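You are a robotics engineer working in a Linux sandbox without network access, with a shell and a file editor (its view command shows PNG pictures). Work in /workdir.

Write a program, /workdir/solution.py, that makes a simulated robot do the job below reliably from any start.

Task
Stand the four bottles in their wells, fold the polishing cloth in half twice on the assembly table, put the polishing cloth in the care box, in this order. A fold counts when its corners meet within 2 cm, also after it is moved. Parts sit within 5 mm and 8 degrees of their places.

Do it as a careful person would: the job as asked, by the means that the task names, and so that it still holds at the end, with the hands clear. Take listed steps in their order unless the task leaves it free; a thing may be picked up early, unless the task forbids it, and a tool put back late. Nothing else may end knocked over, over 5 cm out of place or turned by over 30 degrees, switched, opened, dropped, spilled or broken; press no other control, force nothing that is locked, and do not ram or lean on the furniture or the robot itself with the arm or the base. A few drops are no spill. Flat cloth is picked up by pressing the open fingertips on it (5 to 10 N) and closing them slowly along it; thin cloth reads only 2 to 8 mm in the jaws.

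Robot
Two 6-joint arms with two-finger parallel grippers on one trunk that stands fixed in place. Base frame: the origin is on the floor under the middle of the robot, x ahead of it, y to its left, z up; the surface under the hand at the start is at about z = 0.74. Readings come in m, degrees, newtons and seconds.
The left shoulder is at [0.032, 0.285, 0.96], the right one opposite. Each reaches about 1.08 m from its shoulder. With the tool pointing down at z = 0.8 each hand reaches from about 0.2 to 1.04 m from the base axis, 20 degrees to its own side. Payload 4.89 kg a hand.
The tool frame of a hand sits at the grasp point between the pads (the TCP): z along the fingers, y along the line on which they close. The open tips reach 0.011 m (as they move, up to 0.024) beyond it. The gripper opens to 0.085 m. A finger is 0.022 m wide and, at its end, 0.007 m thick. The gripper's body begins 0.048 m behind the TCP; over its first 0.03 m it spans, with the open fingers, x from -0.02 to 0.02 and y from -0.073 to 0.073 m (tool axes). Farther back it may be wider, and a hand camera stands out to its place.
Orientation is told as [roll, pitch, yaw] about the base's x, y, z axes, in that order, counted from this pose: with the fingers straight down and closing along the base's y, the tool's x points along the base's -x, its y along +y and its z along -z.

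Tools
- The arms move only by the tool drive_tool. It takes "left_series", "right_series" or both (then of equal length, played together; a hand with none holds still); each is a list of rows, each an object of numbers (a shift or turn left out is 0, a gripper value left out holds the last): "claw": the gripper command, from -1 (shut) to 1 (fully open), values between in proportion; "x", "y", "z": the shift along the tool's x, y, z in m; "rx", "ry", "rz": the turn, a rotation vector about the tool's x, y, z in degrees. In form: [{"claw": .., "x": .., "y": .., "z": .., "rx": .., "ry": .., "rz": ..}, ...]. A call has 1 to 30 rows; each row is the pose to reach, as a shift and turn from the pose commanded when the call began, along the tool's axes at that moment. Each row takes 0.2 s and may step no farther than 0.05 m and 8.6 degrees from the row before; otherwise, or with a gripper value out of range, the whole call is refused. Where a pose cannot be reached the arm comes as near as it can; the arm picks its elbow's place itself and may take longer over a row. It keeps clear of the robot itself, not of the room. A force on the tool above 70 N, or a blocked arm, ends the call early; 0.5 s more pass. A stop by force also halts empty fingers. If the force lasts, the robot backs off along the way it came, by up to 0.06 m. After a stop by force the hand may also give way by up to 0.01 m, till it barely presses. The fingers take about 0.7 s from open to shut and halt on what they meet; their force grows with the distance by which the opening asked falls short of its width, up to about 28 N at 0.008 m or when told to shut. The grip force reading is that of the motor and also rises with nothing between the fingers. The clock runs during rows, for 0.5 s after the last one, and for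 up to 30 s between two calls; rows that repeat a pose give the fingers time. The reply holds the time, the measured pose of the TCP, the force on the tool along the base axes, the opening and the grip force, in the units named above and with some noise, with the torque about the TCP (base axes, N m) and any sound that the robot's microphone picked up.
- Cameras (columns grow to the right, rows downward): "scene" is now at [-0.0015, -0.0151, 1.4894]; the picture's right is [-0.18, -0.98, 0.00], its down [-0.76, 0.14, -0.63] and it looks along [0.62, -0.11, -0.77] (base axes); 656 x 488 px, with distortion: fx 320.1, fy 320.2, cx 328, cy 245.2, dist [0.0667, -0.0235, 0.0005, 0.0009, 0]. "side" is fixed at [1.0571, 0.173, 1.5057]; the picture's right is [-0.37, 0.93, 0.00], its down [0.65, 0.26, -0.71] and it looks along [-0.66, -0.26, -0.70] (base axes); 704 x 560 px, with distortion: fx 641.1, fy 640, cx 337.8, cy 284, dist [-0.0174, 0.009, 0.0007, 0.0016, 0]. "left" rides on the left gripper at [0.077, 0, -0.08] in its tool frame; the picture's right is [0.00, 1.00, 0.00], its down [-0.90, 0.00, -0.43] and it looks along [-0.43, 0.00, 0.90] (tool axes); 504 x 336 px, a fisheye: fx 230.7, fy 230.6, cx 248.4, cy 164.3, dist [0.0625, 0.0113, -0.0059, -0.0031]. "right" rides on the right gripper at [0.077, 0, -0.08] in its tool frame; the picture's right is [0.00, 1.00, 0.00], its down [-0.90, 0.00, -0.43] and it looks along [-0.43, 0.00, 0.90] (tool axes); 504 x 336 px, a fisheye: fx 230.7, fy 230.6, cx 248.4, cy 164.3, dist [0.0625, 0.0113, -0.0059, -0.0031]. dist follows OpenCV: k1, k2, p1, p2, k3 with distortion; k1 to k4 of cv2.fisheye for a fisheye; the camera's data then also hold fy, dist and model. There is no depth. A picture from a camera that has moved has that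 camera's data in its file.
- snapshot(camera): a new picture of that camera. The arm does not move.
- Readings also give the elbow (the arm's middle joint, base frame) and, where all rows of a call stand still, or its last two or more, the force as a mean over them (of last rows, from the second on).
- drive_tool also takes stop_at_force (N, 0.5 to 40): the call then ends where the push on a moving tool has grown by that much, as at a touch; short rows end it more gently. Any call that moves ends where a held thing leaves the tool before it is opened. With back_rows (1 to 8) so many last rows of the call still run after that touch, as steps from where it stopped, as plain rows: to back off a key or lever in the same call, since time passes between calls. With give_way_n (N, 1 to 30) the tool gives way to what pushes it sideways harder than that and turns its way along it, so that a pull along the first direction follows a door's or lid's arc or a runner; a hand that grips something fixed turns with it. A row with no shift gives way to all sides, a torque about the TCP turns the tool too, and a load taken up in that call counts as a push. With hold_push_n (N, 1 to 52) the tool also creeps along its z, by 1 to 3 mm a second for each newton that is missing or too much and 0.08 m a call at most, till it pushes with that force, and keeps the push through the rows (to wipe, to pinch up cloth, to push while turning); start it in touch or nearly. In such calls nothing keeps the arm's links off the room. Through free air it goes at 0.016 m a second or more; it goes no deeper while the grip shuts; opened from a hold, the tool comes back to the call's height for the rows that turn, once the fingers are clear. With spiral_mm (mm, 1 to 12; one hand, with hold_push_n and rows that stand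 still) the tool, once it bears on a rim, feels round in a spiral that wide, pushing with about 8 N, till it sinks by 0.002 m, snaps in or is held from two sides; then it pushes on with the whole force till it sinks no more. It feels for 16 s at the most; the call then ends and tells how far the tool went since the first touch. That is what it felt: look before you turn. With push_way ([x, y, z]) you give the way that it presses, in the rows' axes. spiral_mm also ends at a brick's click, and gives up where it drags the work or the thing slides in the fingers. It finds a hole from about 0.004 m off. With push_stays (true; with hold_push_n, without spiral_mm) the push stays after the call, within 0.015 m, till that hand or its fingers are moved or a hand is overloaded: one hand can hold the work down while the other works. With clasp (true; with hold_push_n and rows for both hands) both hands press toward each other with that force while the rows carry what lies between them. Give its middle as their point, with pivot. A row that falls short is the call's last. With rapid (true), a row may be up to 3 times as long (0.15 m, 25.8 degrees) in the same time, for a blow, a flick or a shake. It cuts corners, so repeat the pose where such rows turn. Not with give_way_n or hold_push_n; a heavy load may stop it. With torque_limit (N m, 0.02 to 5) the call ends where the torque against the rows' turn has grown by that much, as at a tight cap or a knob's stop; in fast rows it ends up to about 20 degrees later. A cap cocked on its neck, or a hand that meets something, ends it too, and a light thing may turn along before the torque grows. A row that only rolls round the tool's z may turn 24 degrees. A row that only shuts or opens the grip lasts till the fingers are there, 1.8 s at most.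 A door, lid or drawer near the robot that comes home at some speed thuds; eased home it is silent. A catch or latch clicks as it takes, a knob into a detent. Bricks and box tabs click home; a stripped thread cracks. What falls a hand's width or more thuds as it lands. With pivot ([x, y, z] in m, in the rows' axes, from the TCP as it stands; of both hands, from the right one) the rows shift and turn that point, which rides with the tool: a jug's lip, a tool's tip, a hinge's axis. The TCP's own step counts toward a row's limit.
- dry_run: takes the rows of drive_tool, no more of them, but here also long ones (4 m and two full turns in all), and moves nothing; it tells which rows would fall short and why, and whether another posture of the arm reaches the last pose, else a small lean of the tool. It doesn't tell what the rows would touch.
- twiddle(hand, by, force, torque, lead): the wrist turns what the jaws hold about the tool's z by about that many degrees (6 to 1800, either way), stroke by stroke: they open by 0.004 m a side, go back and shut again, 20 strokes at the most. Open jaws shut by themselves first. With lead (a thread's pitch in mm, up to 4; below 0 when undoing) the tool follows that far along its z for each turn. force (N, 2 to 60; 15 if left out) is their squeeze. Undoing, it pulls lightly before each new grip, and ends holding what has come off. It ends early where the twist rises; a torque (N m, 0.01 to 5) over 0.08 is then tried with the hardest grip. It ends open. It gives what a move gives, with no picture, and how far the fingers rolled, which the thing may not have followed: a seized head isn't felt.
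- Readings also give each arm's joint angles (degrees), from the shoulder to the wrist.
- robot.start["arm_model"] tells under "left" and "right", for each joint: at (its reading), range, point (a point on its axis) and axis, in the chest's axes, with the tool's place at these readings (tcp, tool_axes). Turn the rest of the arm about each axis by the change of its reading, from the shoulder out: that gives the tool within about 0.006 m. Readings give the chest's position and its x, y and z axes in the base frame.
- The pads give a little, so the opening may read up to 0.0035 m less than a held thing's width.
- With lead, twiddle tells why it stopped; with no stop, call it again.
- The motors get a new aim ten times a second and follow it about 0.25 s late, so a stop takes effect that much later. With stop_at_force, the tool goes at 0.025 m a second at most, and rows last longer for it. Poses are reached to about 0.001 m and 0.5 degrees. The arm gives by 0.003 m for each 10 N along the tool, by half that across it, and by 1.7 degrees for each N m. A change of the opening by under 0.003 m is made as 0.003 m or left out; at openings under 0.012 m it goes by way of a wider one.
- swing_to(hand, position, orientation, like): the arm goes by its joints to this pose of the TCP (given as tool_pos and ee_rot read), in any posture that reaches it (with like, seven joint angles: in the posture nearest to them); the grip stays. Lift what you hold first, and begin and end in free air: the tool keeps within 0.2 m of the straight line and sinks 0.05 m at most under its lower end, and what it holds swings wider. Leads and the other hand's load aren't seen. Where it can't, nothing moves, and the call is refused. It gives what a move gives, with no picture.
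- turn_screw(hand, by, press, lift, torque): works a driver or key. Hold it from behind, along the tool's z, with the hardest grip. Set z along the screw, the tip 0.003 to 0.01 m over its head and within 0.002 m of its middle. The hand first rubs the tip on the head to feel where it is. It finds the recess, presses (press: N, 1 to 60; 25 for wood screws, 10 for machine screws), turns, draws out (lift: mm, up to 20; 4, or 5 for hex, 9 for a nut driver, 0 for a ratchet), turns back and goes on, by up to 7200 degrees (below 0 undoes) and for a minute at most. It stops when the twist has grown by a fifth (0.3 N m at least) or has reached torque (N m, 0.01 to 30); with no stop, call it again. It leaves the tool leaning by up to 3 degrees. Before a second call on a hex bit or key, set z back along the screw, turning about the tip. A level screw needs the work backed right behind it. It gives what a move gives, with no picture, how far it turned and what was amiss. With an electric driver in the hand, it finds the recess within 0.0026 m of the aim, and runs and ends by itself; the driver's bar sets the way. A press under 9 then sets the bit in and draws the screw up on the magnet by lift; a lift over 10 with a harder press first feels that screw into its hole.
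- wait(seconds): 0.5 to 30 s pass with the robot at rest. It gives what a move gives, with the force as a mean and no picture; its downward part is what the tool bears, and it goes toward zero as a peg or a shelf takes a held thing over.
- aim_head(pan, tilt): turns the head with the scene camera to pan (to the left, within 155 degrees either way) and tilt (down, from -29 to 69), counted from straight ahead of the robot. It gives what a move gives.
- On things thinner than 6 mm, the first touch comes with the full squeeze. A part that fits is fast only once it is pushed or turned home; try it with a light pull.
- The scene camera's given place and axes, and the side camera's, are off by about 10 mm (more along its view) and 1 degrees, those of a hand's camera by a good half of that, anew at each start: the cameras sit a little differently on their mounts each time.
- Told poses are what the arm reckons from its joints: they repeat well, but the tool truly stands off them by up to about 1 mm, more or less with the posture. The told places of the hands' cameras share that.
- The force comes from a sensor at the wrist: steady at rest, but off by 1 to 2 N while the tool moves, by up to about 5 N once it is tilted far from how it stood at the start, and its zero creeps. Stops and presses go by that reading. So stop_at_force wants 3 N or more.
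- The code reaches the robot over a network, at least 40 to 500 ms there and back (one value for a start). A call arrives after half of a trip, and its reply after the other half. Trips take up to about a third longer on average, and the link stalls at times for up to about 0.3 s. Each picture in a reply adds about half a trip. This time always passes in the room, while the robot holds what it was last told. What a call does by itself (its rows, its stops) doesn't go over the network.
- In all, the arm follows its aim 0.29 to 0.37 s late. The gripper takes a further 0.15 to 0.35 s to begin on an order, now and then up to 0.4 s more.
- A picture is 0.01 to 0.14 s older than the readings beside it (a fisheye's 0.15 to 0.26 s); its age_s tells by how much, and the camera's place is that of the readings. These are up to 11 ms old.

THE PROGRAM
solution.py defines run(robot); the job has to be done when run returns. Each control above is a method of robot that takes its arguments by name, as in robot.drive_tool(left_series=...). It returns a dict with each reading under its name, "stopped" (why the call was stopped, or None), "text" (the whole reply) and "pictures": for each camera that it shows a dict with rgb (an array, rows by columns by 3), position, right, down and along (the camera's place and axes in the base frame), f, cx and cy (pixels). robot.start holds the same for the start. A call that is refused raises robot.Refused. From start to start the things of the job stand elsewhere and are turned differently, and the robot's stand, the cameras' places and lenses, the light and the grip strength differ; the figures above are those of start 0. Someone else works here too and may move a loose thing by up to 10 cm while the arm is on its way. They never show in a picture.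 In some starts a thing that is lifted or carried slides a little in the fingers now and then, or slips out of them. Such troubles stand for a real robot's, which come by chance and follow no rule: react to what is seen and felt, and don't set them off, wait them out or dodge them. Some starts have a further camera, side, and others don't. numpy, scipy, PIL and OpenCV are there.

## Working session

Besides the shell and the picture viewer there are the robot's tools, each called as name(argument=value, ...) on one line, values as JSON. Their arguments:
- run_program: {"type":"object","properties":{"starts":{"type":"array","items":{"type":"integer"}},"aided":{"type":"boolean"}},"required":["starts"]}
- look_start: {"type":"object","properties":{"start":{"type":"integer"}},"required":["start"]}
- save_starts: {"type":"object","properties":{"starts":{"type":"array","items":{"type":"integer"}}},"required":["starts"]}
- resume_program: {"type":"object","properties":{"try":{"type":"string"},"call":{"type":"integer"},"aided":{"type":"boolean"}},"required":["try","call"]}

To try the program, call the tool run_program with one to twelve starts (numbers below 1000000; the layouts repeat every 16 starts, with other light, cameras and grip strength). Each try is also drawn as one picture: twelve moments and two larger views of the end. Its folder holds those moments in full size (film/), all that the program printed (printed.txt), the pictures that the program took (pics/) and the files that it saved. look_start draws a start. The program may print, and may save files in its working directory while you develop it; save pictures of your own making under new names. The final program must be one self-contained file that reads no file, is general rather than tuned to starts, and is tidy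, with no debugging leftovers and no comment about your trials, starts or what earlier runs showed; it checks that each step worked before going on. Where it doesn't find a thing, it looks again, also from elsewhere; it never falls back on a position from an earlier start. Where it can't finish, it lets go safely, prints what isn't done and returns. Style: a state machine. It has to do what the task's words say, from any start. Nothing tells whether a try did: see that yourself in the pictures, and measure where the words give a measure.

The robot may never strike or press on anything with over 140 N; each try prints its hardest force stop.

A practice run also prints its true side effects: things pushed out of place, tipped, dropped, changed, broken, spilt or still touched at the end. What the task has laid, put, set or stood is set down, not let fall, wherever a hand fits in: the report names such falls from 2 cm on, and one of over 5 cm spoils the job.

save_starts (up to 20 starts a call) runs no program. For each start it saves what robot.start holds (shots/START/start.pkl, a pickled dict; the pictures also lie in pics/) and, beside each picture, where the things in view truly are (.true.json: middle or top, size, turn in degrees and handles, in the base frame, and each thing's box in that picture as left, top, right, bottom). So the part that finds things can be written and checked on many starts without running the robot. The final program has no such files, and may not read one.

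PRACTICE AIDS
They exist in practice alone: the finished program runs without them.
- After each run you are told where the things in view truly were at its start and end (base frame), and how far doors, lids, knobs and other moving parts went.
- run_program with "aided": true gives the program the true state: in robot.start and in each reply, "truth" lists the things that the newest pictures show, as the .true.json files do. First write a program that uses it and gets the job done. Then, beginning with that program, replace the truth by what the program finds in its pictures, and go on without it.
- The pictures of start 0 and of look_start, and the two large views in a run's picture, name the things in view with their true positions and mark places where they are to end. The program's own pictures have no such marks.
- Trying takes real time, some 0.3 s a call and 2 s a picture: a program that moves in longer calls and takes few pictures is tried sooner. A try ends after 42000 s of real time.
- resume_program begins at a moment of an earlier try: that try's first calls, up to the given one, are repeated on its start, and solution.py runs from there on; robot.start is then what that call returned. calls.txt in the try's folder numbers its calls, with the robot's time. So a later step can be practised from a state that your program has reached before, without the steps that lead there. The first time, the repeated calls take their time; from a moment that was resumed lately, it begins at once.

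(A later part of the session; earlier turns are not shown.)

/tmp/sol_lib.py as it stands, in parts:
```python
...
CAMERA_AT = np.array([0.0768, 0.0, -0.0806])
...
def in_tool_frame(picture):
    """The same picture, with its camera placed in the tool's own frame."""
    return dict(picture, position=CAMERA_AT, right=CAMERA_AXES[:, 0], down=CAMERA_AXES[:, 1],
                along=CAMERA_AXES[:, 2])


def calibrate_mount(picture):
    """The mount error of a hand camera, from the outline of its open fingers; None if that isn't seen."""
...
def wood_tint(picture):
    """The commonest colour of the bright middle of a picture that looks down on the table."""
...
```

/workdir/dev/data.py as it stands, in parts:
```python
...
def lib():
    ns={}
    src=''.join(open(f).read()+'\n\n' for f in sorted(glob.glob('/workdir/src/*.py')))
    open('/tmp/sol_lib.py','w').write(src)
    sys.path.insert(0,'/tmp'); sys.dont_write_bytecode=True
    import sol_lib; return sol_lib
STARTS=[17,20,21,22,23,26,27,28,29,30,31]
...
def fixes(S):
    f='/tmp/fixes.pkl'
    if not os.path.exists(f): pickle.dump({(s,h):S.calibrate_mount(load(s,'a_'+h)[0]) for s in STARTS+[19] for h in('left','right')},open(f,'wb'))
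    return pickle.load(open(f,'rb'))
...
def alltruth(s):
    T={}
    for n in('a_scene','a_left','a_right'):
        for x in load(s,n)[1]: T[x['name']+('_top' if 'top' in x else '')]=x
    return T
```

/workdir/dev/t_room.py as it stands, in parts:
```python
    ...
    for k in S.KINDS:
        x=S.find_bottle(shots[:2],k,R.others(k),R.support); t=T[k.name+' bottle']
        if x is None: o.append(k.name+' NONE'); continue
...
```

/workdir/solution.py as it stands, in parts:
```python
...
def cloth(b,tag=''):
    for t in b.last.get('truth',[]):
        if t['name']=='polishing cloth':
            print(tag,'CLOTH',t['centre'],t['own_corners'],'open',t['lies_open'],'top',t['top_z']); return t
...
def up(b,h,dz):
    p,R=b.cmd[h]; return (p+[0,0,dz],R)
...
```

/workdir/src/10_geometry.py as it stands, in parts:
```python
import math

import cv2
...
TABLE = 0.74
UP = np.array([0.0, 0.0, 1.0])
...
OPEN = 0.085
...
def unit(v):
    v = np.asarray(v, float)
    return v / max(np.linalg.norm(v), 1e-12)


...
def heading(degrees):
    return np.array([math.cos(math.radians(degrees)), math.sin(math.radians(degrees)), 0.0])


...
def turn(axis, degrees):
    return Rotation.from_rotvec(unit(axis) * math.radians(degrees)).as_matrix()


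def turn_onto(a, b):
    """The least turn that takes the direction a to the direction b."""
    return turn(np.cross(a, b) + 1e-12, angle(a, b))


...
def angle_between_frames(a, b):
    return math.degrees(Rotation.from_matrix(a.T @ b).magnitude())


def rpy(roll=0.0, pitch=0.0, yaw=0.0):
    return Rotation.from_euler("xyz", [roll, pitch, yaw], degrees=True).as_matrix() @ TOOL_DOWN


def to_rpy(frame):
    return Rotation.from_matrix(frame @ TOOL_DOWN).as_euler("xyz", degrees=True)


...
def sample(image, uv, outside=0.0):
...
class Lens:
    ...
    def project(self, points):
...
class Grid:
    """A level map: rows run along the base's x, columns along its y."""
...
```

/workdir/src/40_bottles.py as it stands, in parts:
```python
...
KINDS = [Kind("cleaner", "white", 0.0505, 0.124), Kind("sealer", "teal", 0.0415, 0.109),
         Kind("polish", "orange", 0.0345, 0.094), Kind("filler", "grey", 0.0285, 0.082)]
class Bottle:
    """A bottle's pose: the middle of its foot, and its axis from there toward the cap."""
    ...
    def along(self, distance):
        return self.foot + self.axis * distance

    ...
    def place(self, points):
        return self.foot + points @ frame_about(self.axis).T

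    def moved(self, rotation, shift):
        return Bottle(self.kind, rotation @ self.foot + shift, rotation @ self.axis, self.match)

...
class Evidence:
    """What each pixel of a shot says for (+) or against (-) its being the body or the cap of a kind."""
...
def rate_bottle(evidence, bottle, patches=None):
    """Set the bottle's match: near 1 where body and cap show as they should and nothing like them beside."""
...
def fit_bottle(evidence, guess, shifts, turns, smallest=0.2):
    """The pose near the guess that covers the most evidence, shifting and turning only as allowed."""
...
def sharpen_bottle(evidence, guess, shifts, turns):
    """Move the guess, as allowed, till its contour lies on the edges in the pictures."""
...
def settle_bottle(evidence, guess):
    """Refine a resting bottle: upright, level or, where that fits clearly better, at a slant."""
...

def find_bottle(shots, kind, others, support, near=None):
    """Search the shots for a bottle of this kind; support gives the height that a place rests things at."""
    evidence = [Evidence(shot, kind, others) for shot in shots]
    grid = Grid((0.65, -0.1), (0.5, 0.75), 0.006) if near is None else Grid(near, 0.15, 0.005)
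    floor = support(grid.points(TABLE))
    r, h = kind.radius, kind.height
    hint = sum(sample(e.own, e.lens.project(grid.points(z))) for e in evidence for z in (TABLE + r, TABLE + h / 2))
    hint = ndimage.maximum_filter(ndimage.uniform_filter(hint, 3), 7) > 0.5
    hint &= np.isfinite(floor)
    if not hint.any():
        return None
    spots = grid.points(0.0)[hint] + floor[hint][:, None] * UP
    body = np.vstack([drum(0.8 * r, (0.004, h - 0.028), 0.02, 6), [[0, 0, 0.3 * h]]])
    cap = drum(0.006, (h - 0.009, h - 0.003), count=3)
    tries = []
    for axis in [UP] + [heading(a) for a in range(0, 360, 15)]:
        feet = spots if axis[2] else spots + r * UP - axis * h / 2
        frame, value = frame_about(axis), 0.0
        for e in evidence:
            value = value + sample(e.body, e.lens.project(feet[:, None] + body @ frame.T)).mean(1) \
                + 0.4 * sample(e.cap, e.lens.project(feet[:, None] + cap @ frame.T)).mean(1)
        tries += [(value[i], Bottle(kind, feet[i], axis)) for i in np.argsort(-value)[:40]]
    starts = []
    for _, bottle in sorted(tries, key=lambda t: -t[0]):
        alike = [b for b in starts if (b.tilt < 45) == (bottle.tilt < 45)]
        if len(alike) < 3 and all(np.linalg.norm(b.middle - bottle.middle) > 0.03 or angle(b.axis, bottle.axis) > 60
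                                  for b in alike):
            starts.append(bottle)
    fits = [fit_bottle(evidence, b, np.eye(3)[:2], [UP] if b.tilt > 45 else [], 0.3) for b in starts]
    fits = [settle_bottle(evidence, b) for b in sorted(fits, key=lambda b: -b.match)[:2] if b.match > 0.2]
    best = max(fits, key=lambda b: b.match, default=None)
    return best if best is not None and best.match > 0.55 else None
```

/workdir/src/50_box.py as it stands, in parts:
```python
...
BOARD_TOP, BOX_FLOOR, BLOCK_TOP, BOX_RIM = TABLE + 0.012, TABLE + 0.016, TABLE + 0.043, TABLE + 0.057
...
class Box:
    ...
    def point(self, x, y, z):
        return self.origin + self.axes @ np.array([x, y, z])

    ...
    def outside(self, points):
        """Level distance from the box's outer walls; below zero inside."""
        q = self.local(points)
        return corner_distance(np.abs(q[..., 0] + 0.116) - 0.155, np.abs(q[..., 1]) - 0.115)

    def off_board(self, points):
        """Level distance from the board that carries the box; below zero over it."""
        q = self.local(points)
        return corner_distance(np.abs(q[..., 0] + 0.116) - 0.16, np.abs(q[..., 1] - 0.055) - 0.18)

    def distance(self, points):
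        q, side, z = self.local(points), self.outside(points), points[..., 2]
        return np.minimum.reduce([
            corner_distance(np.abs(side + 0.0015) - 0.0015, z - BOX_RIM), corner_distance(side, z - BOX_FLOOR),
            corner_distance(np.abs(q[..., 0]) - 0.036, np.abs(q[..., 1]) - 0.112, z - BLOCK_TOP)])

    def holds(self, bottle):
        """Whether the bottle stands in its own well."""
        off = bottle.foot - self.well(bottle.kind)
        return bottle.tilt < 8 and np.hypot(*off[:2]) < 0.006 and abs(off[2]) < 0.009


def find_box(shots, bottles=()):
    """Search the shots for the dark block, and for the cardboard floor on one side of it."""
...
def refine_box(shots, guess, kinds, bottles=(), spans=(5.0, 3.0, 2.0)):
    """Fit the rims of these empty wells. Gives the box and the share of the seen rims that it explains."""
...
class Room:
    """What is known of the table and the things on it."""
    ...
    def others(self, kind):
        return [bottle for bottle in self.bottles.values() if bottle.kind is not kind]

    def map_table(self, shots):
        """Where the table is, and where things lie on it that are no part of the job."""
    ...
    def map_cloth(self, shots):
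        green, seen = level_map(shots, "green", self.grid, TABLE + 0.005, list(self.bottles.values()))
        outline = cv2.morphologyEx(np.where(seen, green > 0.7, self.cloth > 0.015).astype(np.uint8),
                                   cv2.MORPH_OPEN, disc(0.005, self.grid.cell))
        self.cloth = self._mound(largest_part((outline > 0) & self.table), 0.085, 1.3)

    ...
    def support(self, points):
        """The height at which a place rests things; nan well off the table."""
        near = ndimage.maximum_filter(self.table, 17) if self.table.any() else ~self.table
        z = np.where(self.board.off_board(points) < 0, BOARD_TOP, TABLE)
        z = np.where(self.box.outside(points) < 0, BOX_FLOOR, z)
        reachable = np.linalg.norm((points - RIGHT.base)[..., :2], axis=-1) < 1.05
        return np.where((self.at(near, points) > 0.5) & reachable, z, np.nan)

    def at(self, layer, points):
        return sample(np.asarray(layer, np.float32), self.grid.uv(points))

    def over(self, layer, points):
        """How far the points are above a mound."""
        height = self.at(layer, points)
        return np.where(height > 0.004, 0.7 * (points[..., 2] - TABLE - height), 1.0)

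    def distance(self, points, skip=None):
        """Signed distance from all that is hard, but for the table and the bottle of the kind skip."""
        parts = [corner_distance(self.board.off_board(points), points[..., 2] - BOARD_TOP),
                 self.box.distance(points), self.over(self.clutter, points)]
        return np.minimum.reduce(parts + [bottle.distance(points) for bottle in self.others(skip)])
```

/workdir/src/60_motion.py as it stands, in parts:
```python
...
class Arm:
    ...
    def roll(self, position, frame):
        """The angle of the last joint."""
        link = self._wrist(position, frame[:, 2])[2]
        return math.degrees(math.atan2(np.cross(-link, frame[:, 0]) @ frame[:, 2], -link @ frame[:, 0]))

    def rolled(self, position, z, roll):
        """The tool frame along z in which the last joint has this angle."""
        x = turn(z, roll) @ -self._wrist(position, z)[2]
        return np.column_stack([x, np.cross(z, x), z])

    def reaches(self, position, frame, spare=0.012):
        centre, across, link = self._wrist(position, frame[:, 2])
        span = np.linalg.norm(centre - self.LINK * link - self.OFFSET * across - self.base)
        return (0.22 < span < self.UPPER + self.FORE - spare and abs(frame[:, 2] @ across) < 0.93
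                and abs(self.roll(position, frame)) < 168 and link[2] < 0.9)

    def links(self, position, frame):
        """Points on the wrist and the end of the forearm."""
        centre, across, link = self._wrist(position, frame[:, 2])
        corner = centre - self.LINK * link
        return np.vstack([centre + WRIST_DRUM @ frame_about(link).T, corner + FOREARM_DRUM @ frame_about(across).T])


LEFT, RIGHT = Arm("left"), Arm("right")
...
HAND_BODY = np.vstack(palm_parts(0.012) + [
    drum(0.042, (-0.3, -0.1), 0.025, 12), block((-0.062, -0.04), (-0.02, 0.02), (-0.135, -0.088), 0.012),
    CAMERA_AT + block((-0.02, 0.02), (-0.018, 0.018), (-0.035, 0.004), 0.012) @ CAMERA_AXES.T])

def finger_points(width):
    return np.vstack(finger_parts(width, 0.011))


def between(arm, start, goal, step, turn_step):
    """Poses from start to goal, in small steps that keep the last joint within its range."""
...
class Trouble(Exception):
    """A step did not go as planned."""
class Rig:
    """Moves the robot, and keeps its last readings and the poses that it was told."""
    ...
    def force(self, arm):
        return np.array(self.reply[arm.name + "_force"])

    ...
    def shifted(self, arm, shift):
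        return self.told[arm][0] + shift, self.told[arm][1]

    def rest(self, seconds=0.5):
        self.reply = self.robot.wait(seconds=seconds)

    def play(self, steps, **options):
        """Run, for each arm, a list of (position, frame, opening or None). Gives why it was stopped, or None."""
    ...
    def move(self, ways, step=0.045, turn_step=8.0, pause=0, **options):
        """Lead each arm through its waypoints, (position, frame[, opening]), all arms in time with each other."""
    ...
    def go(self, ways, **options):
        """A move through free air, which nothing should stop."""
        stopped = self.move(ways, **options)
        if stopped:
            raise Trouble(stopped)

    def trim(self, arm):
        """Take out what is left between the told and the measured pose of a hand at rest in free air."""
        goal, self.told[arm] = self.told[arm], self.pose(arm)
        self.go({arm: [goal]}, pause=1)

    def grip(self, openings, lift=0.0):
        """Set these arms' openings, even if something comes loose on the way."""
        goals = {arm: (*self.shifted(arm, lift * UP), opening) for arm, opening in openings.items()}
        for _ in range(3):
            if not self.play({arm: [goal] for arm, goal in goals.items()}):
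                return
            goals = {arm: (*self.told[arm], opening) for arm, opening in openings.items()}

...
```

View /workdir/view/m.png

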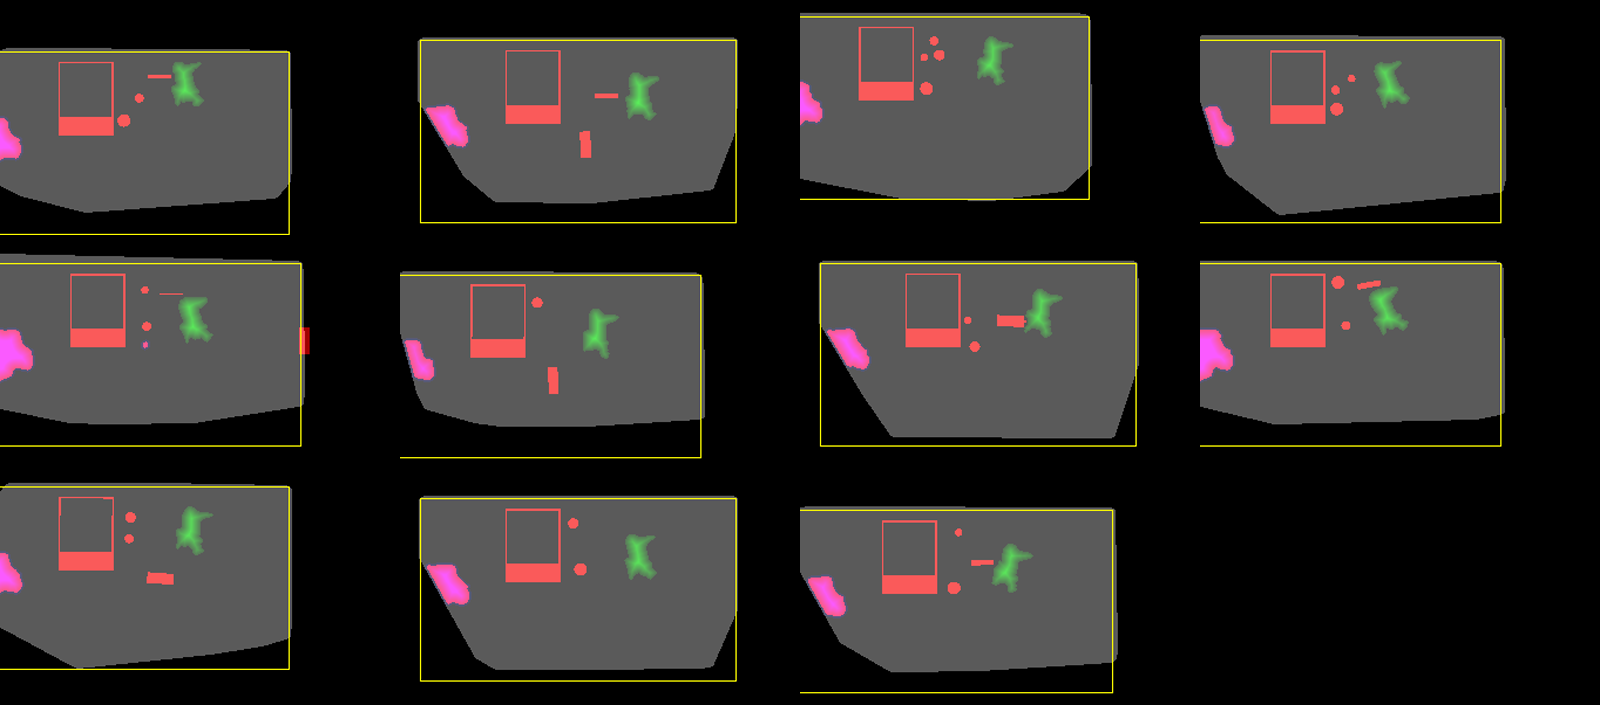

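```bash
cd /workdir; python3 - <<'E'
p='src/40_bottles.py'; s=open(p).read()
s=s.replace('''def find_bottle(shots, kind, others, support, near=None):
    """Search the shots for a bottle of this kind; support gives the height that a place rests things at."""
    evidence = [Evidence(shot, kind, others) for shot in shots]
    grid = Grid((0.65, -0.1), (0.5, 0.75), 0.006) if near is None else Grid(near, 0.15, 0.005)
    floor = support(grid.points(TABLE))
''','''def find_bottle(shots, kind, room):
    """Search the shots for the bottle of this kind, standing or lying anywhere on the table."""
    evidence = [Evidence(shot, kind, room.others(kind)) for shot in shots]
    grid = Grid((0.65, -0.1), (0.5, 0.75), 0.006)
    floor = room.support(grid.points(TABLE))
''')
s=s.replace('''    hint &= np.isfinite(floor)
''','''    hint &= np.isfinite(floor) & (sum(np.linalg.norm(grid.points(TABLE) - e.lens.place, axis=-1) < 0.65
                                      for e in evidence) >= 2)
''')
s=s.replace('''        tries += [(value[i], Bottle(kind, feet[i], axis)) for i in np.argsort(-value)[:40]]
''','''        if not axis[2]:
            value = np.where(room.box.distance(feet + axis * h / 2) > 0.3 * r, value, -np.inf)
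        tries += [(value[i], Bottle(kind, feet[i], axis)) for i in np.argsort(-value)[:40] if value[i] > 0]
''')
s=s.replace('''    best = max(fits, key=lambda b: b.match, default=None)
    return best if best is not None and best.match > 0.55 else None''','''    return max((b for b in fits if b.match > 0.45 and room.can_rest(b)), key=lambda b: b.match, default=None)''')
open(p,'w').write(s)
p='src/50_box.py'; s=open(p).read()
s=s.replace('''    def at(self, layer, points):''','''    def can_rest(self, bottle):
        """Whether a bottle could be in this pose: neither afloat nor sunk into something."""
        lowest = bottle.place(bottle.kind.body)[:, 2].min()
        ceiling = BOX_RIM if self.box.outside(bottle.middle) < 0.03 else BOARD_TOP + self.at(self.cloth, bottle.middle)
        return TABLE - 0.012 < lowest < ceiling + 0.012 and self.box.distance(bottle.middle) > -0.002

    def at(self, layer, points):''')
s=s.replace("ndimage.maximum_filter(self.table, 17) if self.table.any() else ~self.table","ndimage.maximum_filter(self.table, 5)")
open(p,'w').write(s)
p='src/60_motion.py'; s=open(p).read()
s=s.replace('''def finger_points(width):
''','''@functools.lru_cache(maxsize=None)
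def finger_points(width):
''')
open(p,'w').write(s)
p='src/10_geometry.py'; s=open(p).read()
s=s.replace("import math\n","import functools\nimport math\n",1)
open(p,'w').write(s)
E
sed -i 's/x=S.find_bottle(shots\[:2\],k,R.others(k),R.support)/x=S.find_bottle(shots[:2],k,R)/' dev/t_room.py
cat > src/70_plan.py <<'E'
# ---------------------------------------------------------------- planning around things

def to_tool(bottle, pose):
    return bottle.moved(pose[1].T, -pose[1].T @ pose[0])


def from_tool(held, pose):
    return held.moved(pose[1], pose[0])


def pose_for(held, frame, foot):
    """The tool pose, in this frame, that puts a held bottle's foot at that place."""
    return foot - frame @ held.foot, frame


def clearance(room, arm, pose, width, skip=None, load=None, cloth=True):
    """The least room that the hand, the wrist and a held bottle have in this pose."""
    position, frame = pose
    fingers = position + finger_points(round(width, 3)) @ frame.T
    body = np.vstack([position + HAND_BODY @ frame.T, arm.links(position, frame)])
    gaps = [room.distance(fingers, skip).min(), room.distance(body, skip).min() - 0.002,
            fingers[:, 2].min() - TABLE + 0.006, body[:, 2].min() - TABLE - 0.004]
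    if cloth:
        gaps += [room.over(room.cloth, fingers).min(), room.over(room.cloth, body).min() + 0.012]
    if load is not None:
        points = from_tool(load, pose).place(np.vstack([load.kind.body[::3], load.kind.cap[::3]]))
        gaps += [room.distance(points, skip).min(), room.over(room.cloth, points).min(), points[:, 2].min() - TABLE]
    return min(gaps)


def route(room, arm, start, goal, width, load=None, gap=0.018):
    """The lowest waypoints (up, across, down) that keep clear of things; None if there are none."""
    skip = None if load is None else load.kind
    low = min(start[0][2], goal[0][2])
    for height in np.arange(low, max(1.1, low + 0.01), 0.02):
        a, b = [(at(p, max(p[2], height)), frame) for p, frame in (start, goal)]
        way, rows = between(arm, a, b, 0.025, 12.0)
        poses = [way(s) for s in np.linspace(0, 1, rows + 1)]
        if all(arm.reaches(*pose, spare=0.003) for pose in poses[1:]) and \
                all(clearance(room, arm, pose, width, skip, load) > gap for pose in poses[::-1]):
            return [pose for pose, end in ((a, start), (b, goal)) if pose[0][2] > end[0][2] + 1e-6] + [goal]
    return None


class Grasp:
    """A way to take a bottle; slant is the angle between the fingers' direction and the bottle's axis."""

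    def __init__(self, bottle, pose, width, slant, merit):
        self.pose, self.width, self.slant, self.merit = pose, width, slant, merit
        self.held = to_tool(bottle, pose)
        self.rise = bottle.kind.height - bottle.kind.radius if bottle.tilt > 45 else 0.0


def grasp_pose(room, bottle, frame, height):
    """The tool pose in this frame whose fingers cross the axis at that height, tips clear of what is under them."""
    position = bottle.along(height)
    tips = finger_points(round(2 * bottle.kind.radius, 3)) @ frame.T
    floor = bottle.place(bottle.kind.body)[:, 2].min()
    floor = max(TABLE, floor - 0.012) if floor < TABLE + 0.007 else floor
    short = max(0.0, floor + 0.0035 - (position[2] + tips[:, 2].min()))
    return position - frame[:, 2] * short / max(-frame[2, 2], 0.3), frame


def grasps(room, bottle):
    """The ways to take this bottle that are in reach and clear of things, the best first."""
    kind, found = bottle.kind, []
    top_hold = max(kind.height - 0.038, 0.058)
    if bottle.tilt < 45:
        sides = [unit(np.cross(bottle.axis, heading(a))) for a in range(0, 360, 15)]
        options = [(0, top_hold, 0.03), (25, top_hold, 0.0), (40, top_hold - 0.005, -0.01)]
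    else:
        sides = [sign * unit(np.cross(bottle.axis, UP)) for sign in (1, -1)]
        options = [(slant, share * kind.height, worth - 0.01 * abs(share - 0.5))
                   for slant, worth in ((50, 0.03), (45, 0.029), (57, 0.028), (65, 0.024), (90, 0.0), (110, -0.01),
                                        (130, -0.02))
                   for share in (0.3, 0.4, 0.5, 0.6) if slant >= 90 or share > 0.35]
    for slant, height, worth in options:
        if bottle.tilt < 45 and slant and any(g.merit > 0.033 for g in found):
            break
        for side in sides:
            toward = np.cross(side, bottle.axis)
            toward *= -1 if bottle.tilt >= 45 and toward[2] > 0 else 1
            z = toward * math.sin(math.radians(slant)) - bottle.axis * math.cos(math.radians(slant))
            pose = grasp_pose(room, bottle, np.column_stack([np.cross(side, z), side, z]), height)
            if not (RIGHT.reaches(*pose) and RIGHT.reaches(pose[0] + 0.07 * UP, pose[1], spare=0.004)):
                continue
            body = pose[0] + HAND_BODY @ pose[1].T
            if bottle.distance(body).min() < 0.004:
                continue
            for gap in (0.011, 0.006):
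                width = min(OPEN, 2 * kind.radius + 2 * gap)
                room_left = min(clearance(room, RIGHT, (pose[0] + lift * UP, pose[1]), width, kind) for lift in (0, 0.03))
                if room_left > 0.002:
                    merit = worth + min(room_left, gap) - 2e-5 * abs(abs(RIGHT.roll(*pose)) - 60)
                    found.append(Grasp(bottle, pose, width, slant, merit))
    return sorted(found, key=lambda g: -g.merit)


def frames_for(held, frame, axis, step):
    """Tool frames that lay the held bottle along the axis, turned about the upright in steps."""
    swung = turn_onto(frame @ held.axis, axis) @ frame
    return [turn(UP, a) @ swung for a in np.arange(0, 360, step)]


def free_spots(room, kind, near, reach):
    """Places on the table or the board with this much room around them, the nearest first."""
    points = room.grid.points(TABLE)[::5, ::5]
    inland = ndimage.distance_transform_edt(room.table & (room.cloth == 0) & (room.clutter == 0))[::5, ::5]
    board = room.board.off_board(points)
    points[..., 2] = np.where(board < 0, BOARD_TOP, TABLE)
    good = (inland * room.grid.cell > reach + 0.02) & (room.box.outside(points) > reach + 0.025)
    good &= (board > reach + 0.008) | (board < -reach - 0.008)
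    span = np.linalg.norm((points - RIGHT.base)[..., :2], axis=-1)
    good &= (span > 0.4) & (span < 0.83)
    for other in room.others(kind):
        good &= other.distance(points + 0.015 * UP) > reach + 0.035
    spots = points[good]
    return spots[np.argsort(np.linalg.norm(spots - at(near, TABLE), axis=1))]


def upright_place(room, held, pose):
    """A tool pose that stands the held bottle on a free spot; None if there is none."""
    kind, best = held.kind, (-np.inf, None)
    frames = frames_for(held, pose[1], UP, 20)
    for count, spot in enumerate(free_spots(room, kind, pose[0], kind.radius)[:150]):
        if best[1] is not None and count >= 20:
            break
        for frame in frames:
            goal = pose_for(held, frame, spot)
            cost = 0.04 * np.linalg.norm(goal[0] - pose[0]) + 1e-4 * abs(RIGHT.roll(*goal) - RIGHT.roll(*pose))
            if 0.025 - cost > best[0] and RIGHT.reaches(*goal, spare=0.03) and \
                    RIGHT.reaches(goal[0] + 0.1 * UP - 0.05 * frame[:, 2], frame):
                room_left = clearance(room, RIGHT, goal, OPEN, kind)
                if room_left > 0.008 and min(room_left, 0.025) - cost > best[0]:
                    best = min(room_left, 0.025) - cost, goal
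    return best[1]


def lying_place(room, held, pose):
    """A tool pose that lays the held bottle down where it can be taken at a slant and stood up."""
    kind = held.kind
    frames = frames_for(held, pose[1], unit(pose[1] @ held.axis * [1, 1, 0]), 30)
    frames.sort(key=lambda frame: angle_between_frames(frame, pose[1]))
    for spot in free_spots(room, kind, pose[0], kind.height / 2)[:60:2]:
        for frame in frames:
            axis = frame @ held.axis
            laid = Bottle(kind, spot + kind.radius * UP - axis * kind.height / 2, axis)
            goal = pose_for(held, frame, laid.foot)
            if RIGHT.reaches(*goal, spare=0.03) and clearance(room, RIGHT, goal, 2 * kind.radius + 0.02, kind) > 0.004:
                again = next(iter(grasps(room, laid)), None)
                if again and again.slant < 60 and again.merit > 0.033 and upright_place(room, again.held, again.pose):
                    return goal
    return None


def well_frame(room, held, pose):
    """The tool frame in which the held bottle goes into its well with the most room for the hand."""
    best, width = (0.001, None), 2 * held.kind.radius + 0.01
    for frame in frames_for(held, pose[1], UP, 10):
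        goal = pose_for(held, frame, room.box.well(held.kind))
        if RIGHT.reaches(*goal) and RIGHT.reaches(goal[0] + 0.14 * UP, frame):
            merit = min(clearance(room, RIGHT, goal, width, held.kind), 0.012)
            merit += 0.002 * abs(frame[:, 1] @ room.box.axes[:, 0]) - 5e-6 * abs(RIGHT.roll(*goal) - RIGHT.roll(*pose))
            if merit > best[0]:
                best = merit, frame
    return best[1]
E
cat > src/80_job.py <<'E'
# ---------------------------------------------------------------- the job

PARK = {LEFT: (np.array([0.42, 0.5, 1.05]), rpy()), RIGHT: (np.array([0.45, -0.4, 1.05]), rpy())}
FIRST_LOOKS = [{LEFT: (np.array([x, 0.2, 1.08]), rpy(0, pitch, 0)), RIGHT: (np.array([x, -0.25, 1.08]), rpy(0, pitch, 0))}
               for x, pitch in ((0.6, 20), (0.5, 10), (0.68, 30))]


class Handling:
    """What the states share: the robot, what is known of the room, and ways to look and to get about."""

    def __init__(self, robot):
        self.rig, self.room = Rig(robot), Room()
        self.kind = self.grasp = self.held = None

    def travel(self, arm, goal, opening=None, pause=0):
        """Take the hand, and a bottle that it holds, over what is in the way to the goal."""
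        rig = self.rig
        load = self.held if arm is RIGHT else None
        width = max(rig.width(arm), opening or 0.0)
        way = route(self.room, arm, rig.told[arm], goal, width, load)
        if way is None:
            middle = at(arm.base + 0.62 * unit((goal[0] - arm.base) * [1, 1, 0]), 1.02)
            middle = middle, arm.rolled(middle, -UP, arm.roll(*goal))
            first = route(self.room, arm, rig.told[arm], middle, width, load, gap=0.004)
            second = route(self.room, arm, middle, goal, width, load, gap=0.004)
            if first is None or second is None:
                raise Trouble(f"no free way for the {arm.name} hand")
            way = first + second
        rig.go({arm: [(*pose, None) for pose in way[:-1]] + [(*goal, opening)]}, pause=pause)

    def look(self, arm, spot, height, pitch=22.0):
        """A shot from about this height over the spot, or from as near to there as the arm reaches."""
        frame = rpy(0, pitch, 0)
        position = at(spot, height) - frame @ CAMERA_AT
        while not arm.reaches(position, frame, spare=0.02):
            out = unit((position - arm.base) * [1, 1, 0])
            position = position + 0.02 * out * (1 if np.linalg.norm((position - arm.base)[:2]) < 0.4 else -1)
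        self.travel(arm, (position, frame), OPEN, pause=2)
        return self.rig.shot(arm)

    def find_bottles(self, shots, kinds):
        """Update these bottles from the shots; one that isn't seen is forgotten."""
        room = self.room
        for kind in kinds:
            room.bottles.pop(kind.name, None)
        for kind in kinds:
            bottle = find_bottle(shots, kind, room)
            if bottle is not None:
                room.bottles[kind.name] = bottle

    def placed(self, kind):
        return kind.name in self.room.bottles and self.room.box.holds(self.room.bottles[kind.name])

    def check_hold(self):
        """Measure how the bottle sits in the fingers."""
        rig, held = self.rig, self.held
        if abs(rig.width(RIGHT) - 2 * held.kind.radius + 0.001) > 0.0045:
            raise Trouble(f"the {held.kind.name} bottle is not held by its body")
        evidence = [Evidence(rig.shot(RIGHT, in_tool_frame(rig.picture(RIGHT))), held.kind)]
        shifts, turns = np.eye(3)[[0, 2]], np.eye(3)[[1]]
        guess = Bottle(held.kind, held.foot * [1, 0, 1], held.axis * [1, 0, 1])
        found = sharpen_bottle(evidence, fit_bottle(evidence, guess, shifts, turns, 0.1), shifts, turns)
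        if found.match < 0.4:
            raise Trouble(f"the {held.kind.name} bottle is not seen in the fingers")
        self.held = found

    def let_go(self, opening, retreat):
        """Open the right hand, and leave the bottle where it now is."""
        rig = self.rig
        self.room.bottles[self.kind.name] = from_tool(self.held, rig.pose(RIGHT))
        rig.grip({RIGHT: opening})
        self.held = None
        rig.go({RIGHT: [rig.shifted(RIGHT, shift) for shift in retreat]})


class BottleStates(Handling):

    def calibrate(self):
        """Learn each hand camera's mount error and colour cast, and find the care box."""
        rig, room = self.rig, self.room
        for looks in FIRST_LOOKS:
            rig.go({arm: [(at(rig.told[arm][0], max(1.05, rig.told[arm][0][2])), rig.told[arm][1], OPEN), (*pose, OPEN)]
                    for arm, pose in looks.items()}, pause=2)
            pictures = {arm: rig.picture(arm) for arm in looks}
            for arm, picture in pictures.items():
                if rig.fix.get(arm) is None:
                    rig.fix[arm], rig.tint[arm] = calibrate_mount(picture), wood_tint(picture)
            if all(fix is not None for fix in rig.fix.values()):
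                self.overview = [rig.shot(arm, pictures[arm]) for arm in (RIGHT, LEFT)]
                room.box = room.board = find_box(self.overview)
                if room.box is not None:
                    room.map_table(self.overview)
                    rig.go({LEFT: [PARK[LEFT]]})
                    return self.survey
        raise Trouble("the care box or the robot's own fingers are not seen")

    def survey(self):
        """Look over the table from several places and find the box, the bottles and the cloth."""
        room = self.room
        side = room.box.point(-0.116, 0.22, 0.0)
        shots = [self.look(RIGHT, side + shift, 1.1) for shift in ([-0.06, 0.04, 0], [0.2, 0.02, 0], [0.1, -0.17, 0])]
        self.locate_box(shots)
        room.map_cloth(shots)
        self.find_bottles(shots, KINDS)
        for shift in ([0.0, 0.3, 0], [0.3, 0.15, 0], [0.0, -0.35, 0], [-0.15, 0.0, 0]):
            missing = [kind for kind in KINDS if kind.name not in room.bottles]
            if missing:
                shots += [self.look(RIGHT, side + shift + offset, 1.08) for offset in ([0, 0, 0], [0.08, -0.08, 0])]
                self.find_bottles(shots[-3:], missing)
        room.map_table(shots + self.overview[1:])
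        room.map_cloth(shots)
        return self.choose_bottle

    def locate_box(self, shots):
        room = self.room
        empty = [kind for kind in KINDS if not self.placed(kind)]
        bottles = [room.bottles[kind.name] for kind in KINDS if kind not in empty]
        box, share = refine_box(shots, room.box, empty, bottles) if empty else (room.box, 0.0)
        if share < 0.6:
            box = find_box(shots, bottles)
            if box is None:
                raise Trouble("the care box is not seen")
            if empty:
                box = refine_box(shots, box, empty, bottles)[0]
            elif np.linalg.norm(box.origin - room.box.origin) < 0.012:
                box = room.box
        if not any(room.bottles):
            room.board = box
        room.box = box

    def choose_bottle(self):
        """Pick the bottle that is easiest to take next, standing ones first."""
        room = self.room
        left = [kind for kind in KINDS if not self.placed(kind)]
        if not left:
            return self.bottles_done
        choices = []
        for kind in left:
            if kind.name in room.bottles:
                bottle = room.bottles[kind.name]
                for grasp in grasps(room, bottle)[:6]:
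                    if grasp.slant == 0 or grasp.slant >= 90 or upright_place(room, grasp.held, grasp.pose):
                        choices.append((grasp.merit + 0.02 * (grasp.slant == 0) + 0.05 * kind.height, kind, grasp))
                        break
        if not choices:
            raise Trouble("no bottle that is left is seen within reach")
        _, self.kind, self.grasp = max(choices, key=lambda choice: choice[0])
        return self.take_bottle

    def take_bottle(self):
        """Look at the bottle from right over it, then grip and lift it."""
        rig, room, kind, grasp = self.rig, self.room, self.kind, self.grasp
        bottle = room.bottles[kind.name]
        top = bottle.place(np.vstack([kind.body, kind.cap]))[:, 2].max()
        hover = at(grasp.pose[0], top + 0.05), grasp.pose[1]
        self.travel(RIGHT, hover, grasp.width, pause=3)
        shot = rig.shot(RIGHT)
        seen = settle_bottle([Evidence(shot, kind, room.others(kind))], bottle) if not 8 < bottle.tilt < 82 \
            else rate_bottle([Evidence(shot, kind, room.others(kind))], bottle)
        if seen.match < 0.5 or np.linalg.norm(seen.middle - bottle.middle) > 0.012 or self.others_moved(shot):
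            return self.survey
        room.bottles[kind.name] = seen
        frame = turn_onto(bottle.axis, seen.axis) @ grasp.pose[1]
        position = pose_for(grasp.held, frame, seen.foot)[0]
        rig.go({RIGHT: [(at(position, top + 0.035), frame)]})
        if rig.move({RIGHT: [(position, frame)]}, step=0.02, stop_at_force=5):
            raise Trouble(f"the hand met something at the {kind.name} bottle")
        rig.grip({RIGHT: 0.0})
        self.held = grasp.held
        rig.go({RIGHT: [rig.shifted(RIGHT, 0.035 * UP)]}, step=0.02, pause=1)
        self.check_hold()
        return self.insert_bottle if grasp.slant == 0 else self.set_bottle_down

    def others_moved(self, shot):
        """Whether a loose bottle that should show clearly in the shot is no longer there."""
        for other in self.room.others(self.kind):
            if not self.placed(other.kind) and np.linalg.norm(other.middle - shot.lens.place) < 0.3:
                evidence = Evidence(shot, other.kind, self.room.others(other.kind))
                shows = sample(evidence.known, shot.lens.project(other.place(other.kind.body))).mean()
                if shows > 0.8 and fit_bottle([evidence], other, np.eye(3)[:2], []).match < 0.2:
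                    return True
        return False

    def set_bottle_down(self):
        """Stand the held bottle on a free spot or, failing that, lay it where it can be taken better."""
        rig, room = self.rig, self.room
        goal = upright_place(room, self.held, rig.told[RIGHT]) if self.grasp.slant < 90 else None
        upright = goal is not None
        goal = goal or lying_place(room, self.held, rig.told[RIGHT])
        if goal is None:
            raise Trouble(f"no free place for the {self.kind.name} bottle")
        aim = from_tool(self.held, goal)
        self.travel(RIGHT, (goal[0] + 0.025 * UP, goal[1]), pause=1)
        self.check_hold()
        frame = turn_onto(goal[1] @ self.held.axis, aim.axis) @ goal[1]
        position = pose_for(self.held, frame, aim.foot)[0]
        rig.go({RIGHT: [(position + 0.012 * UP, frame)]}, step=0.02)
        rig.move({RIGHT: [(position - 0.006 * UP, frame)]}, step=0.004, stop_at_force=3)
        back = -0.05 * frame[:, 2]
        self.let_go(OPEN if upright else self.grasp.width, [back, back + 0.05 * UP])
        self.room.bottles[self.kind.name] = aim
        return self.choose_bottle

    def insert_bottle(self):
        """Carry the held bottle over its well, look at both, and lower it in."""
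        rig, room, kind = self.rig, self.room, self.kind
        frame = well_frame(room, self.held, rig.told[RIGHT])
        if frame is None:
            raise Trouble(f"no room for the hand at the {kind.name} well")
        peek = room.box.well(kind, BLOCK_TOP + 0.075) - 0.03 * frame[:, 0]
        while clearance(room, RIGHT, pose_for(self.held, frame, peek), rig.width(RIGHT), kind, self.held) < 0.012:
            peek = peek + 0.01 * UP
        self.travel(RIGHT, pose_for(self.held, frame, peek), pause=2)
        self.check_hold()
        shot = rig.shot(RIGHT)
        in_view = room.others(kind) + [from_tool(self.held, rig.pose(RIGHT))]
        empty = [k for k in KINDS if not self.placed(k)]
        box, share = refine_box([shot], room.box, empty, in_view)
        if share < 0.55:
            box = find_box([shot], in_view)
            if box is not None:
                box, share = refine_box([shot], box, empty, in_view)
            if share < 0.55:
                raise Trouble(f"the {kind.name} well is not seen")
        shift = box.well(kind) - room.box.well(kind)
        for other in room.others(kind):
            if self.placed(other.kind):
                room.bottles[other.kind.name] = Bottle(other.kind, box.well(other.kind), UP)
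        room.box = box
        if np.linalg.norm(shift) > 0.008:
            return self.insert_bottle
        well = refine_box([shot], box, [kind], in_view, spans=(1.5,))[0].well(kind)
        frame = turn_onto(frame @ self.held.axis, UP) @ frame
        rig.go({RIGHT: [pose_for(self.held, frame, at(well, z)) for z in (peek[2], BLOCK_TOP + 0.009)]}, pause=2)
        rig.trim(RIGHT)
        self.lower_into_well(well)
        top = BOX_FLOOR + kind.height
        self.let_go(2 * kind.radius + 0.009, [(max(top, BOX_FLOOR + 0.124) + 0.045 - rig.told[RIGHT][0][2]) * UP])
        return self.check_well

    def lower_into_well(self, well):
        """Go down till the bottle stands on the box's floor, feeling for the well where it meets the rim."""
        rig = self.rig
        idle = rig.force(RIGHT)
        for _ in range(6):
            foot = from_tool(self.held, rig.pose(RIGHT)).foot
            rig.move({RIGHT: [rig.shifted(RIGHT, (BOX_FLOOR - 0.004 - foot[2]) * UP)]}, step=0.005, stop_at_force=5)
            foot = from_tool(self.held, rig.pose(RIGHT)).foot
            if foot[2] < BOX_FLOOR + 0.003:
                return
            rig.rest()
            push = rig.force(RIGHT) - idle
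            if foot[2] > BLOCK_TOP - 0.004:
                rig.play({RIGHT: [(*rig.told[RIGHT], None)] * 2}, hold_push_n=9, spiral_mm=5)
                rig.told[RIGHT] = rig.pose(RIGHT)
            else:
                rig.move({RIGHT: [rig.shifted(RIGHT, np.clip(push * [1, 1, 0] * 0.00015, -0.0015, 0.0015))]})
        raise Trouble(f"the {self.kind.name} bottle does not go into its well")

    def check_well(self):
        """See from above that the bottle stands at the bottom of its well."""
        room, kind = self.room, self.kind
        self.rig.rest()
        evidence = [Evidence(self.rig.shot(RIGHT), kind, room.others(kind))]
        seen = fit_bottle(evidence, Bottle(kind, room.box.well(kind), UP), [UP], [])
        room.bottles[kind.name] = sharpen_bottle(evidence, seen, [UP], [])
        return self.choose_bottle if seen.match > 0.4 and self.placed(kind) else self.survey
E
cat > src/99_run.py <<'E'
class Job(BottleStates):
    def bottles_done(self):
        return None

    def recover(self):
        rig = self.rig
        if self.held is not None and rig.width(RIGHT) > 0.02:
            rig.move({RIGHT: [rig.shifted(RIGHT, 0.03 * UP)]})
            return self.set_bottle_down
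        self.held = None
        rig.move({RIGHT: [(at(rig.told[RIGHT][0], max(0.95, rig.told[RIGHT][0][2])), rig.told[RIGHT][1])]})
        return self.survey


def run(robot):
    job = Job(robot)
    state, troubles = job.calibrate, 0
    for _ in range(60):
        try:
            state = state()
        except Trouble as trouble:
            print("trouble:", trouble)
            troubles += 1
            state = job.recover if troubles < 4 else None
        if state is None:
            break
E
cat > dev/hooks.py <<'E'


# ======== dev hooks
import pickle, time, traceback
np.set_printoptions(precision=4, suppress=True, linewidth=200)
_N = [0]
def _truth(rig, name):
    for t in rig.reply.get('truth', []) or []:
        if t['name'].startswith(name): return t
_pic = Rig.picture
def _picture(self, arm):
    r = self.robot.snapshot(camera=arm.name); p = r['pictures'][arm.name]; _N[0] += 1
    pickle.dump((p, r.get('truth'), {k: v for k, v in self.reply.items() if k not in ('pictures', 'arm_model')}, {a.name: f for a, f in self.fix.items()}, {a.name: f for a, f in self.tint.items()}), open('p%03d_%s.pkl' % (_N[0], arm.name), 'wb'))
    return p
Rig.picture = _picture
_play = Rig.play
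def _dplay(self, steps, **o):
    s = _play(self, steps, **o)
    if s or o:
        for a in steps: print('     play', a.name, o, self.pose(a)[0], 'F', self.force(a), 'w %.4f' % self.width(a), (s or '')[:60], self.reply['text'][-300:] if 'spiral_mm' in o else '')
    return s
Rig.play = _dplay
def _wrap(cls, name):
    f = getattr(cls, name); t0 = time.time()
    @functools.wraps(f)
    def g(self, *a, **k):
        print('[%5.0f real, t %5.1f, pic %d] %s %s' % (time.time() - t0, self.rig.reply['time_s'], _N[0], name, self.kind.name if self.kind else ''), flush=True)
        r = f(self, *a, **k)
        if name == 'survey':
            print('   box', self.room.box.origin, self.room.box.yaw, *['\n   %s %s t%.0f m%.2f' % (n, b.middle, b.tilt, b.match) for n, b in self.room.bottles.items()])
        if name == 'choose_bottle' and self.grasp: print('   ', self.kind.name, 'slant', self.grasp.slant, 'merit %.3f w %.3f' % (self.grasp.merit, self.grasp.width), self.grasp.pose[0], to_rpy(self.grasp.pose[1]).round())
        if name == 'check_hold':
            t = _truth(self.rig, self.kind.name + ' bottle'); b = from_tool(self.held, self.rig.pose(RIGHT))
            print('    held', self.held.foot, self.held.axis, 'm%.2f' % self.held.match, 'planned', self.grasp.held.foot, 'w %.4f' % self.rig.width(RIGHT), ((b.middle - t['centre']) * 1000, t['tilt'], round(b.tilt, 1)) if t else '')
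        if name == 'check_well': b = self.room.bottles[self.kind.name]; print('    ', b.foot, 'm%.2f' % b.match)
        return r
    setattr(cls, name, g)
for _n in [n for c in Job.__mro__ if c not in (object, Handling) for n, v in vars(c).items() if callable(v) and not n.startswith('_') and v.__code__.co_argcount == 1] + ['check_hold']:
    _wrap(Job, _n)
E
cat > dev/build.sh <<'E'
#!/bin/bash
# usage: build.sh [extra files appended]
cd /workdir; for f in src/*.py; do cat $f; echo; echo; done | python3 -c "import sys; sys.stdout.write(sys.stdin.read().rstrip()+'\n')" > solution.py
for f in "$@"; do cat $f >> solution.py; done
python3 -B -c "import solution"; wc -l solution.py
E
chmod +x dev/build.sh; dev/build.sh dev/hooks.py
cat > dev/t_plan.py <<'E'
import sys,time; sys.path.insert(0,'/workdir/dev')
from data import *
S=lib(); F=fixes(S)
for s in STARTS:
    T=alltruth(s); shots=[shot(S,F,s,n) for n in('a_right','e_right','f_right','a_left')]; t0=time.time()
    R=S.Room(); b=S.refine_box(shots[:2],S.find_box(shots[:2]),S.KINDS)[0]
    R.box=R.board=b; R.map_table(shots); R.map_cloth(shots)
    for k in S.KINDS:
        x=S.find_bottle(shots[:3],k,R); t=T[k.name+' bottle']
        if x is None or np.linalg.norm(x.middle-t['centre'])>0.005: print('  BAD',k.name,x and (x.middle-t['centre'],x.match))
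        if x: R.bottles[k.name]=x
    R.map_table(shots); R.map_cloth(shots); o=[]
    for k in S.KINDS:
        if k.name not in R.bottles: continue
        t0=time.time(); G=S.grasps(R,R.bottles[k.name])
        if not G: o.append(k.name+' nograsp'); continue
        g=G[0]; u=S.well_frame(R,g.held,g.pose) if g.slant==0 else S.upright_place(R,g.held,g.pose) if g.slant<90 else S.lying_place(R,g.held,g.pose)
        o.append('%s s%d m%.3f %s %s %.1fs'%(k.name[:3],g.slant,g.merit,S.to_rpy(g.pose[1]).round(),None if u is None else S.to_rpy(u).round() if g.slant==0 else (u[0].round(2).tolist(),S.to_rpy(u[1]).round().tolist()),time.time()-t0))
    print(s,'\n    '.join(o))
E
python3 dev/t_plan.py
```

```text
1501 solution.py
17 cle s0 m0.041 [ 0.  0. 60.] [ 0.  0. 80.] 0.3s
    sea s50 m0.041 [ 0. 40. 89.] ([0.52, -0.18, 0.8], [0.0, -50.0, 49.0]) 0.6s
    pol s0 m0.041 [ 0.  0. 60.] [ 0.  0. 30.] 0.3s
    fil s50 m0.041 [ 0. 40. 88.] ([0.73, -0.15, 0.8], [0.0, -50.0, 8.0]) 0.8s
20 cle s90 m0.010 [0. 0. 2.] ([0.8, -0.05, 0.77], [0.0, 0.0, -58.0]) 1.1s
    sea s50 m0.041 [ 0. 40. 89.] ([0.62, 0.04, 0.8], [0.0, -50.0, 69.0]) 0.5s
    pol s50 m0.034 [ 0. 40. 88.] ([0.42, 0.01, 0.81], [0.0, -50.0, 68.0]) 0.4s
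    fil s50 m0.034 [ 0. 40. 91.] ([0.51, 0.02, 0.8], [-0.0, -50.0, 11.0]) 0.5s
21 cle s0 m0.041 [ 0.  0. 60.] [ 0.  0. 80.] 0.2s
    sea s0 m0.041 [ 0.  0. 60.] [ 0.  0. 90.] 0.2s
    pol s0 m0.040 [ 0.  0. 30.] [ 0.  0. 30.] 0.2s
    fil s0 m0.041 [  0.   0. -60.] [  0.   0. -90.] 0.2s
22 cle s0 m0.041 [ 0.  0. 60.] [ 0.  0. 80.] 0.2s
    sea s50 m0.041 [ -0.  40. 101.] ([0.4, -0.06, 0.8], [-0.0, -50.0, 81.0]) 0.4s
    pol s0 m0.041 [  0.   0. -45.] [  0.   0. -35.] 0.2s
    fil s0 m0.041 [ 0.  0. 75.] [ 0.  0. 85.] 0.2s
23 cle s0 m0.041 [ 0.  0. 60.] [ 0.  0. 80.] 0.2s
    sea s50 m0.040 [ 0. 40. 89.] ([0.42, -0.1, 0.79], [0.0, -50.0, 9.0]) 0.5s
    pol s0 m0.041 [  0.   0. -30.] [  0.   0. -30.] 0.2s
    fil s0 m0.041 [ 0.  0. 75.] [ 0.  0. 85.] 0.2s
26 cle s65 m0.033 [ 0. 25.  2.] None 3.1s
    sea s0 m0.041 [ 0.  0. 60.] [ 0.  0. 90.] 0.3s
    pol s50 m0.040 [ 0. 40. 89.] ([0.46, -0.08, 0.79], [0.0, -50.0, 29.0]) 0.8s
    fil s50 m0.041 [ 0. 40. 91.] ([0.43, -0.1, 0.79], [-0.0, -50.0, 11.0]) 0.4s
27 cle s50 m0.040 [-0. 40. 88.] ([0.6, 0.05, 0.79], [0.0, -50.0, 28.0]) 0.8s
    sea s0 m0.041 [ 0.  0. 75.] [ 0.  0. 85.] 0.2s
    pol s50 m0.040 [ 0. 40. 90.] ([0.35, 0.04, 0.8], [-0.0, -50.0, 70.0]) 0.4s
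    fil s0 m0.041 [ 0.  0. 75.] [ 0.  0. 85.] 0.2s
28 cle s0 m0.041 [ 0.  0. 60.] [ 0.  0. 80.] 0.2s
    sealer nograsp
    pol s0 m0.041 [ 0.  0. 60.] [ 0.  0. 30.] 0.2s
    filler nograsp
29 cle s50 m0.041 [ 0. 40. 86.] ([0.72, -0.15, 0.8], [0.0, -50.0, 66.0]) 0.4s
    sea s0 m0.041 [ 0.  0. 60.] [ 0.  0. 90.] 0.2s
    pol s0 m0.041 [ 0.  0. 60.] [ 0.  0. 30.] 0.3s
    fil s25 m0.010 [   0.  -25. -120.] ([0.4, -0.2, 0.8], [0.0, -25.0, -100.0]) 0.2s
30 cle s0 m0.041 [ 0.  0. 75.] [ 0.  0. 85.] 0.3s
    sea s0 m0.041 [ 0.  0. 90.] [ 0.  0. 90.] 0.3s
    pol s50 m0.041 [ 0. 40. 91.] ([0.56, 0.03, 0.8], [-0.0, -50.0, -29.0]) 0.7s
    fil s57 m0.038 [-0. 33. 91.] ([0.39, 0.04, 0.79], [-0.0, -57.0, 51.0]) 1.0s
31 cle s0 m0.041 [ 0.  0. 75.] [ 0.  0. 85.] 0.2s
    sea s57 m0.039 [ 0. 33. 91.] ([0.47, 0.02, 0.8], [-0.0, -57.0, 71.0]) 0.9s
    pol s50 m0.035 [-0. 40. 90.] ([0.47, 0.01, 0.8], [0.0, -50.0, 70.0]) 0.7s
    fil s0 m0.041 [ 0.  0. 75.] [ 0.  0. 85.] 0.3s
```

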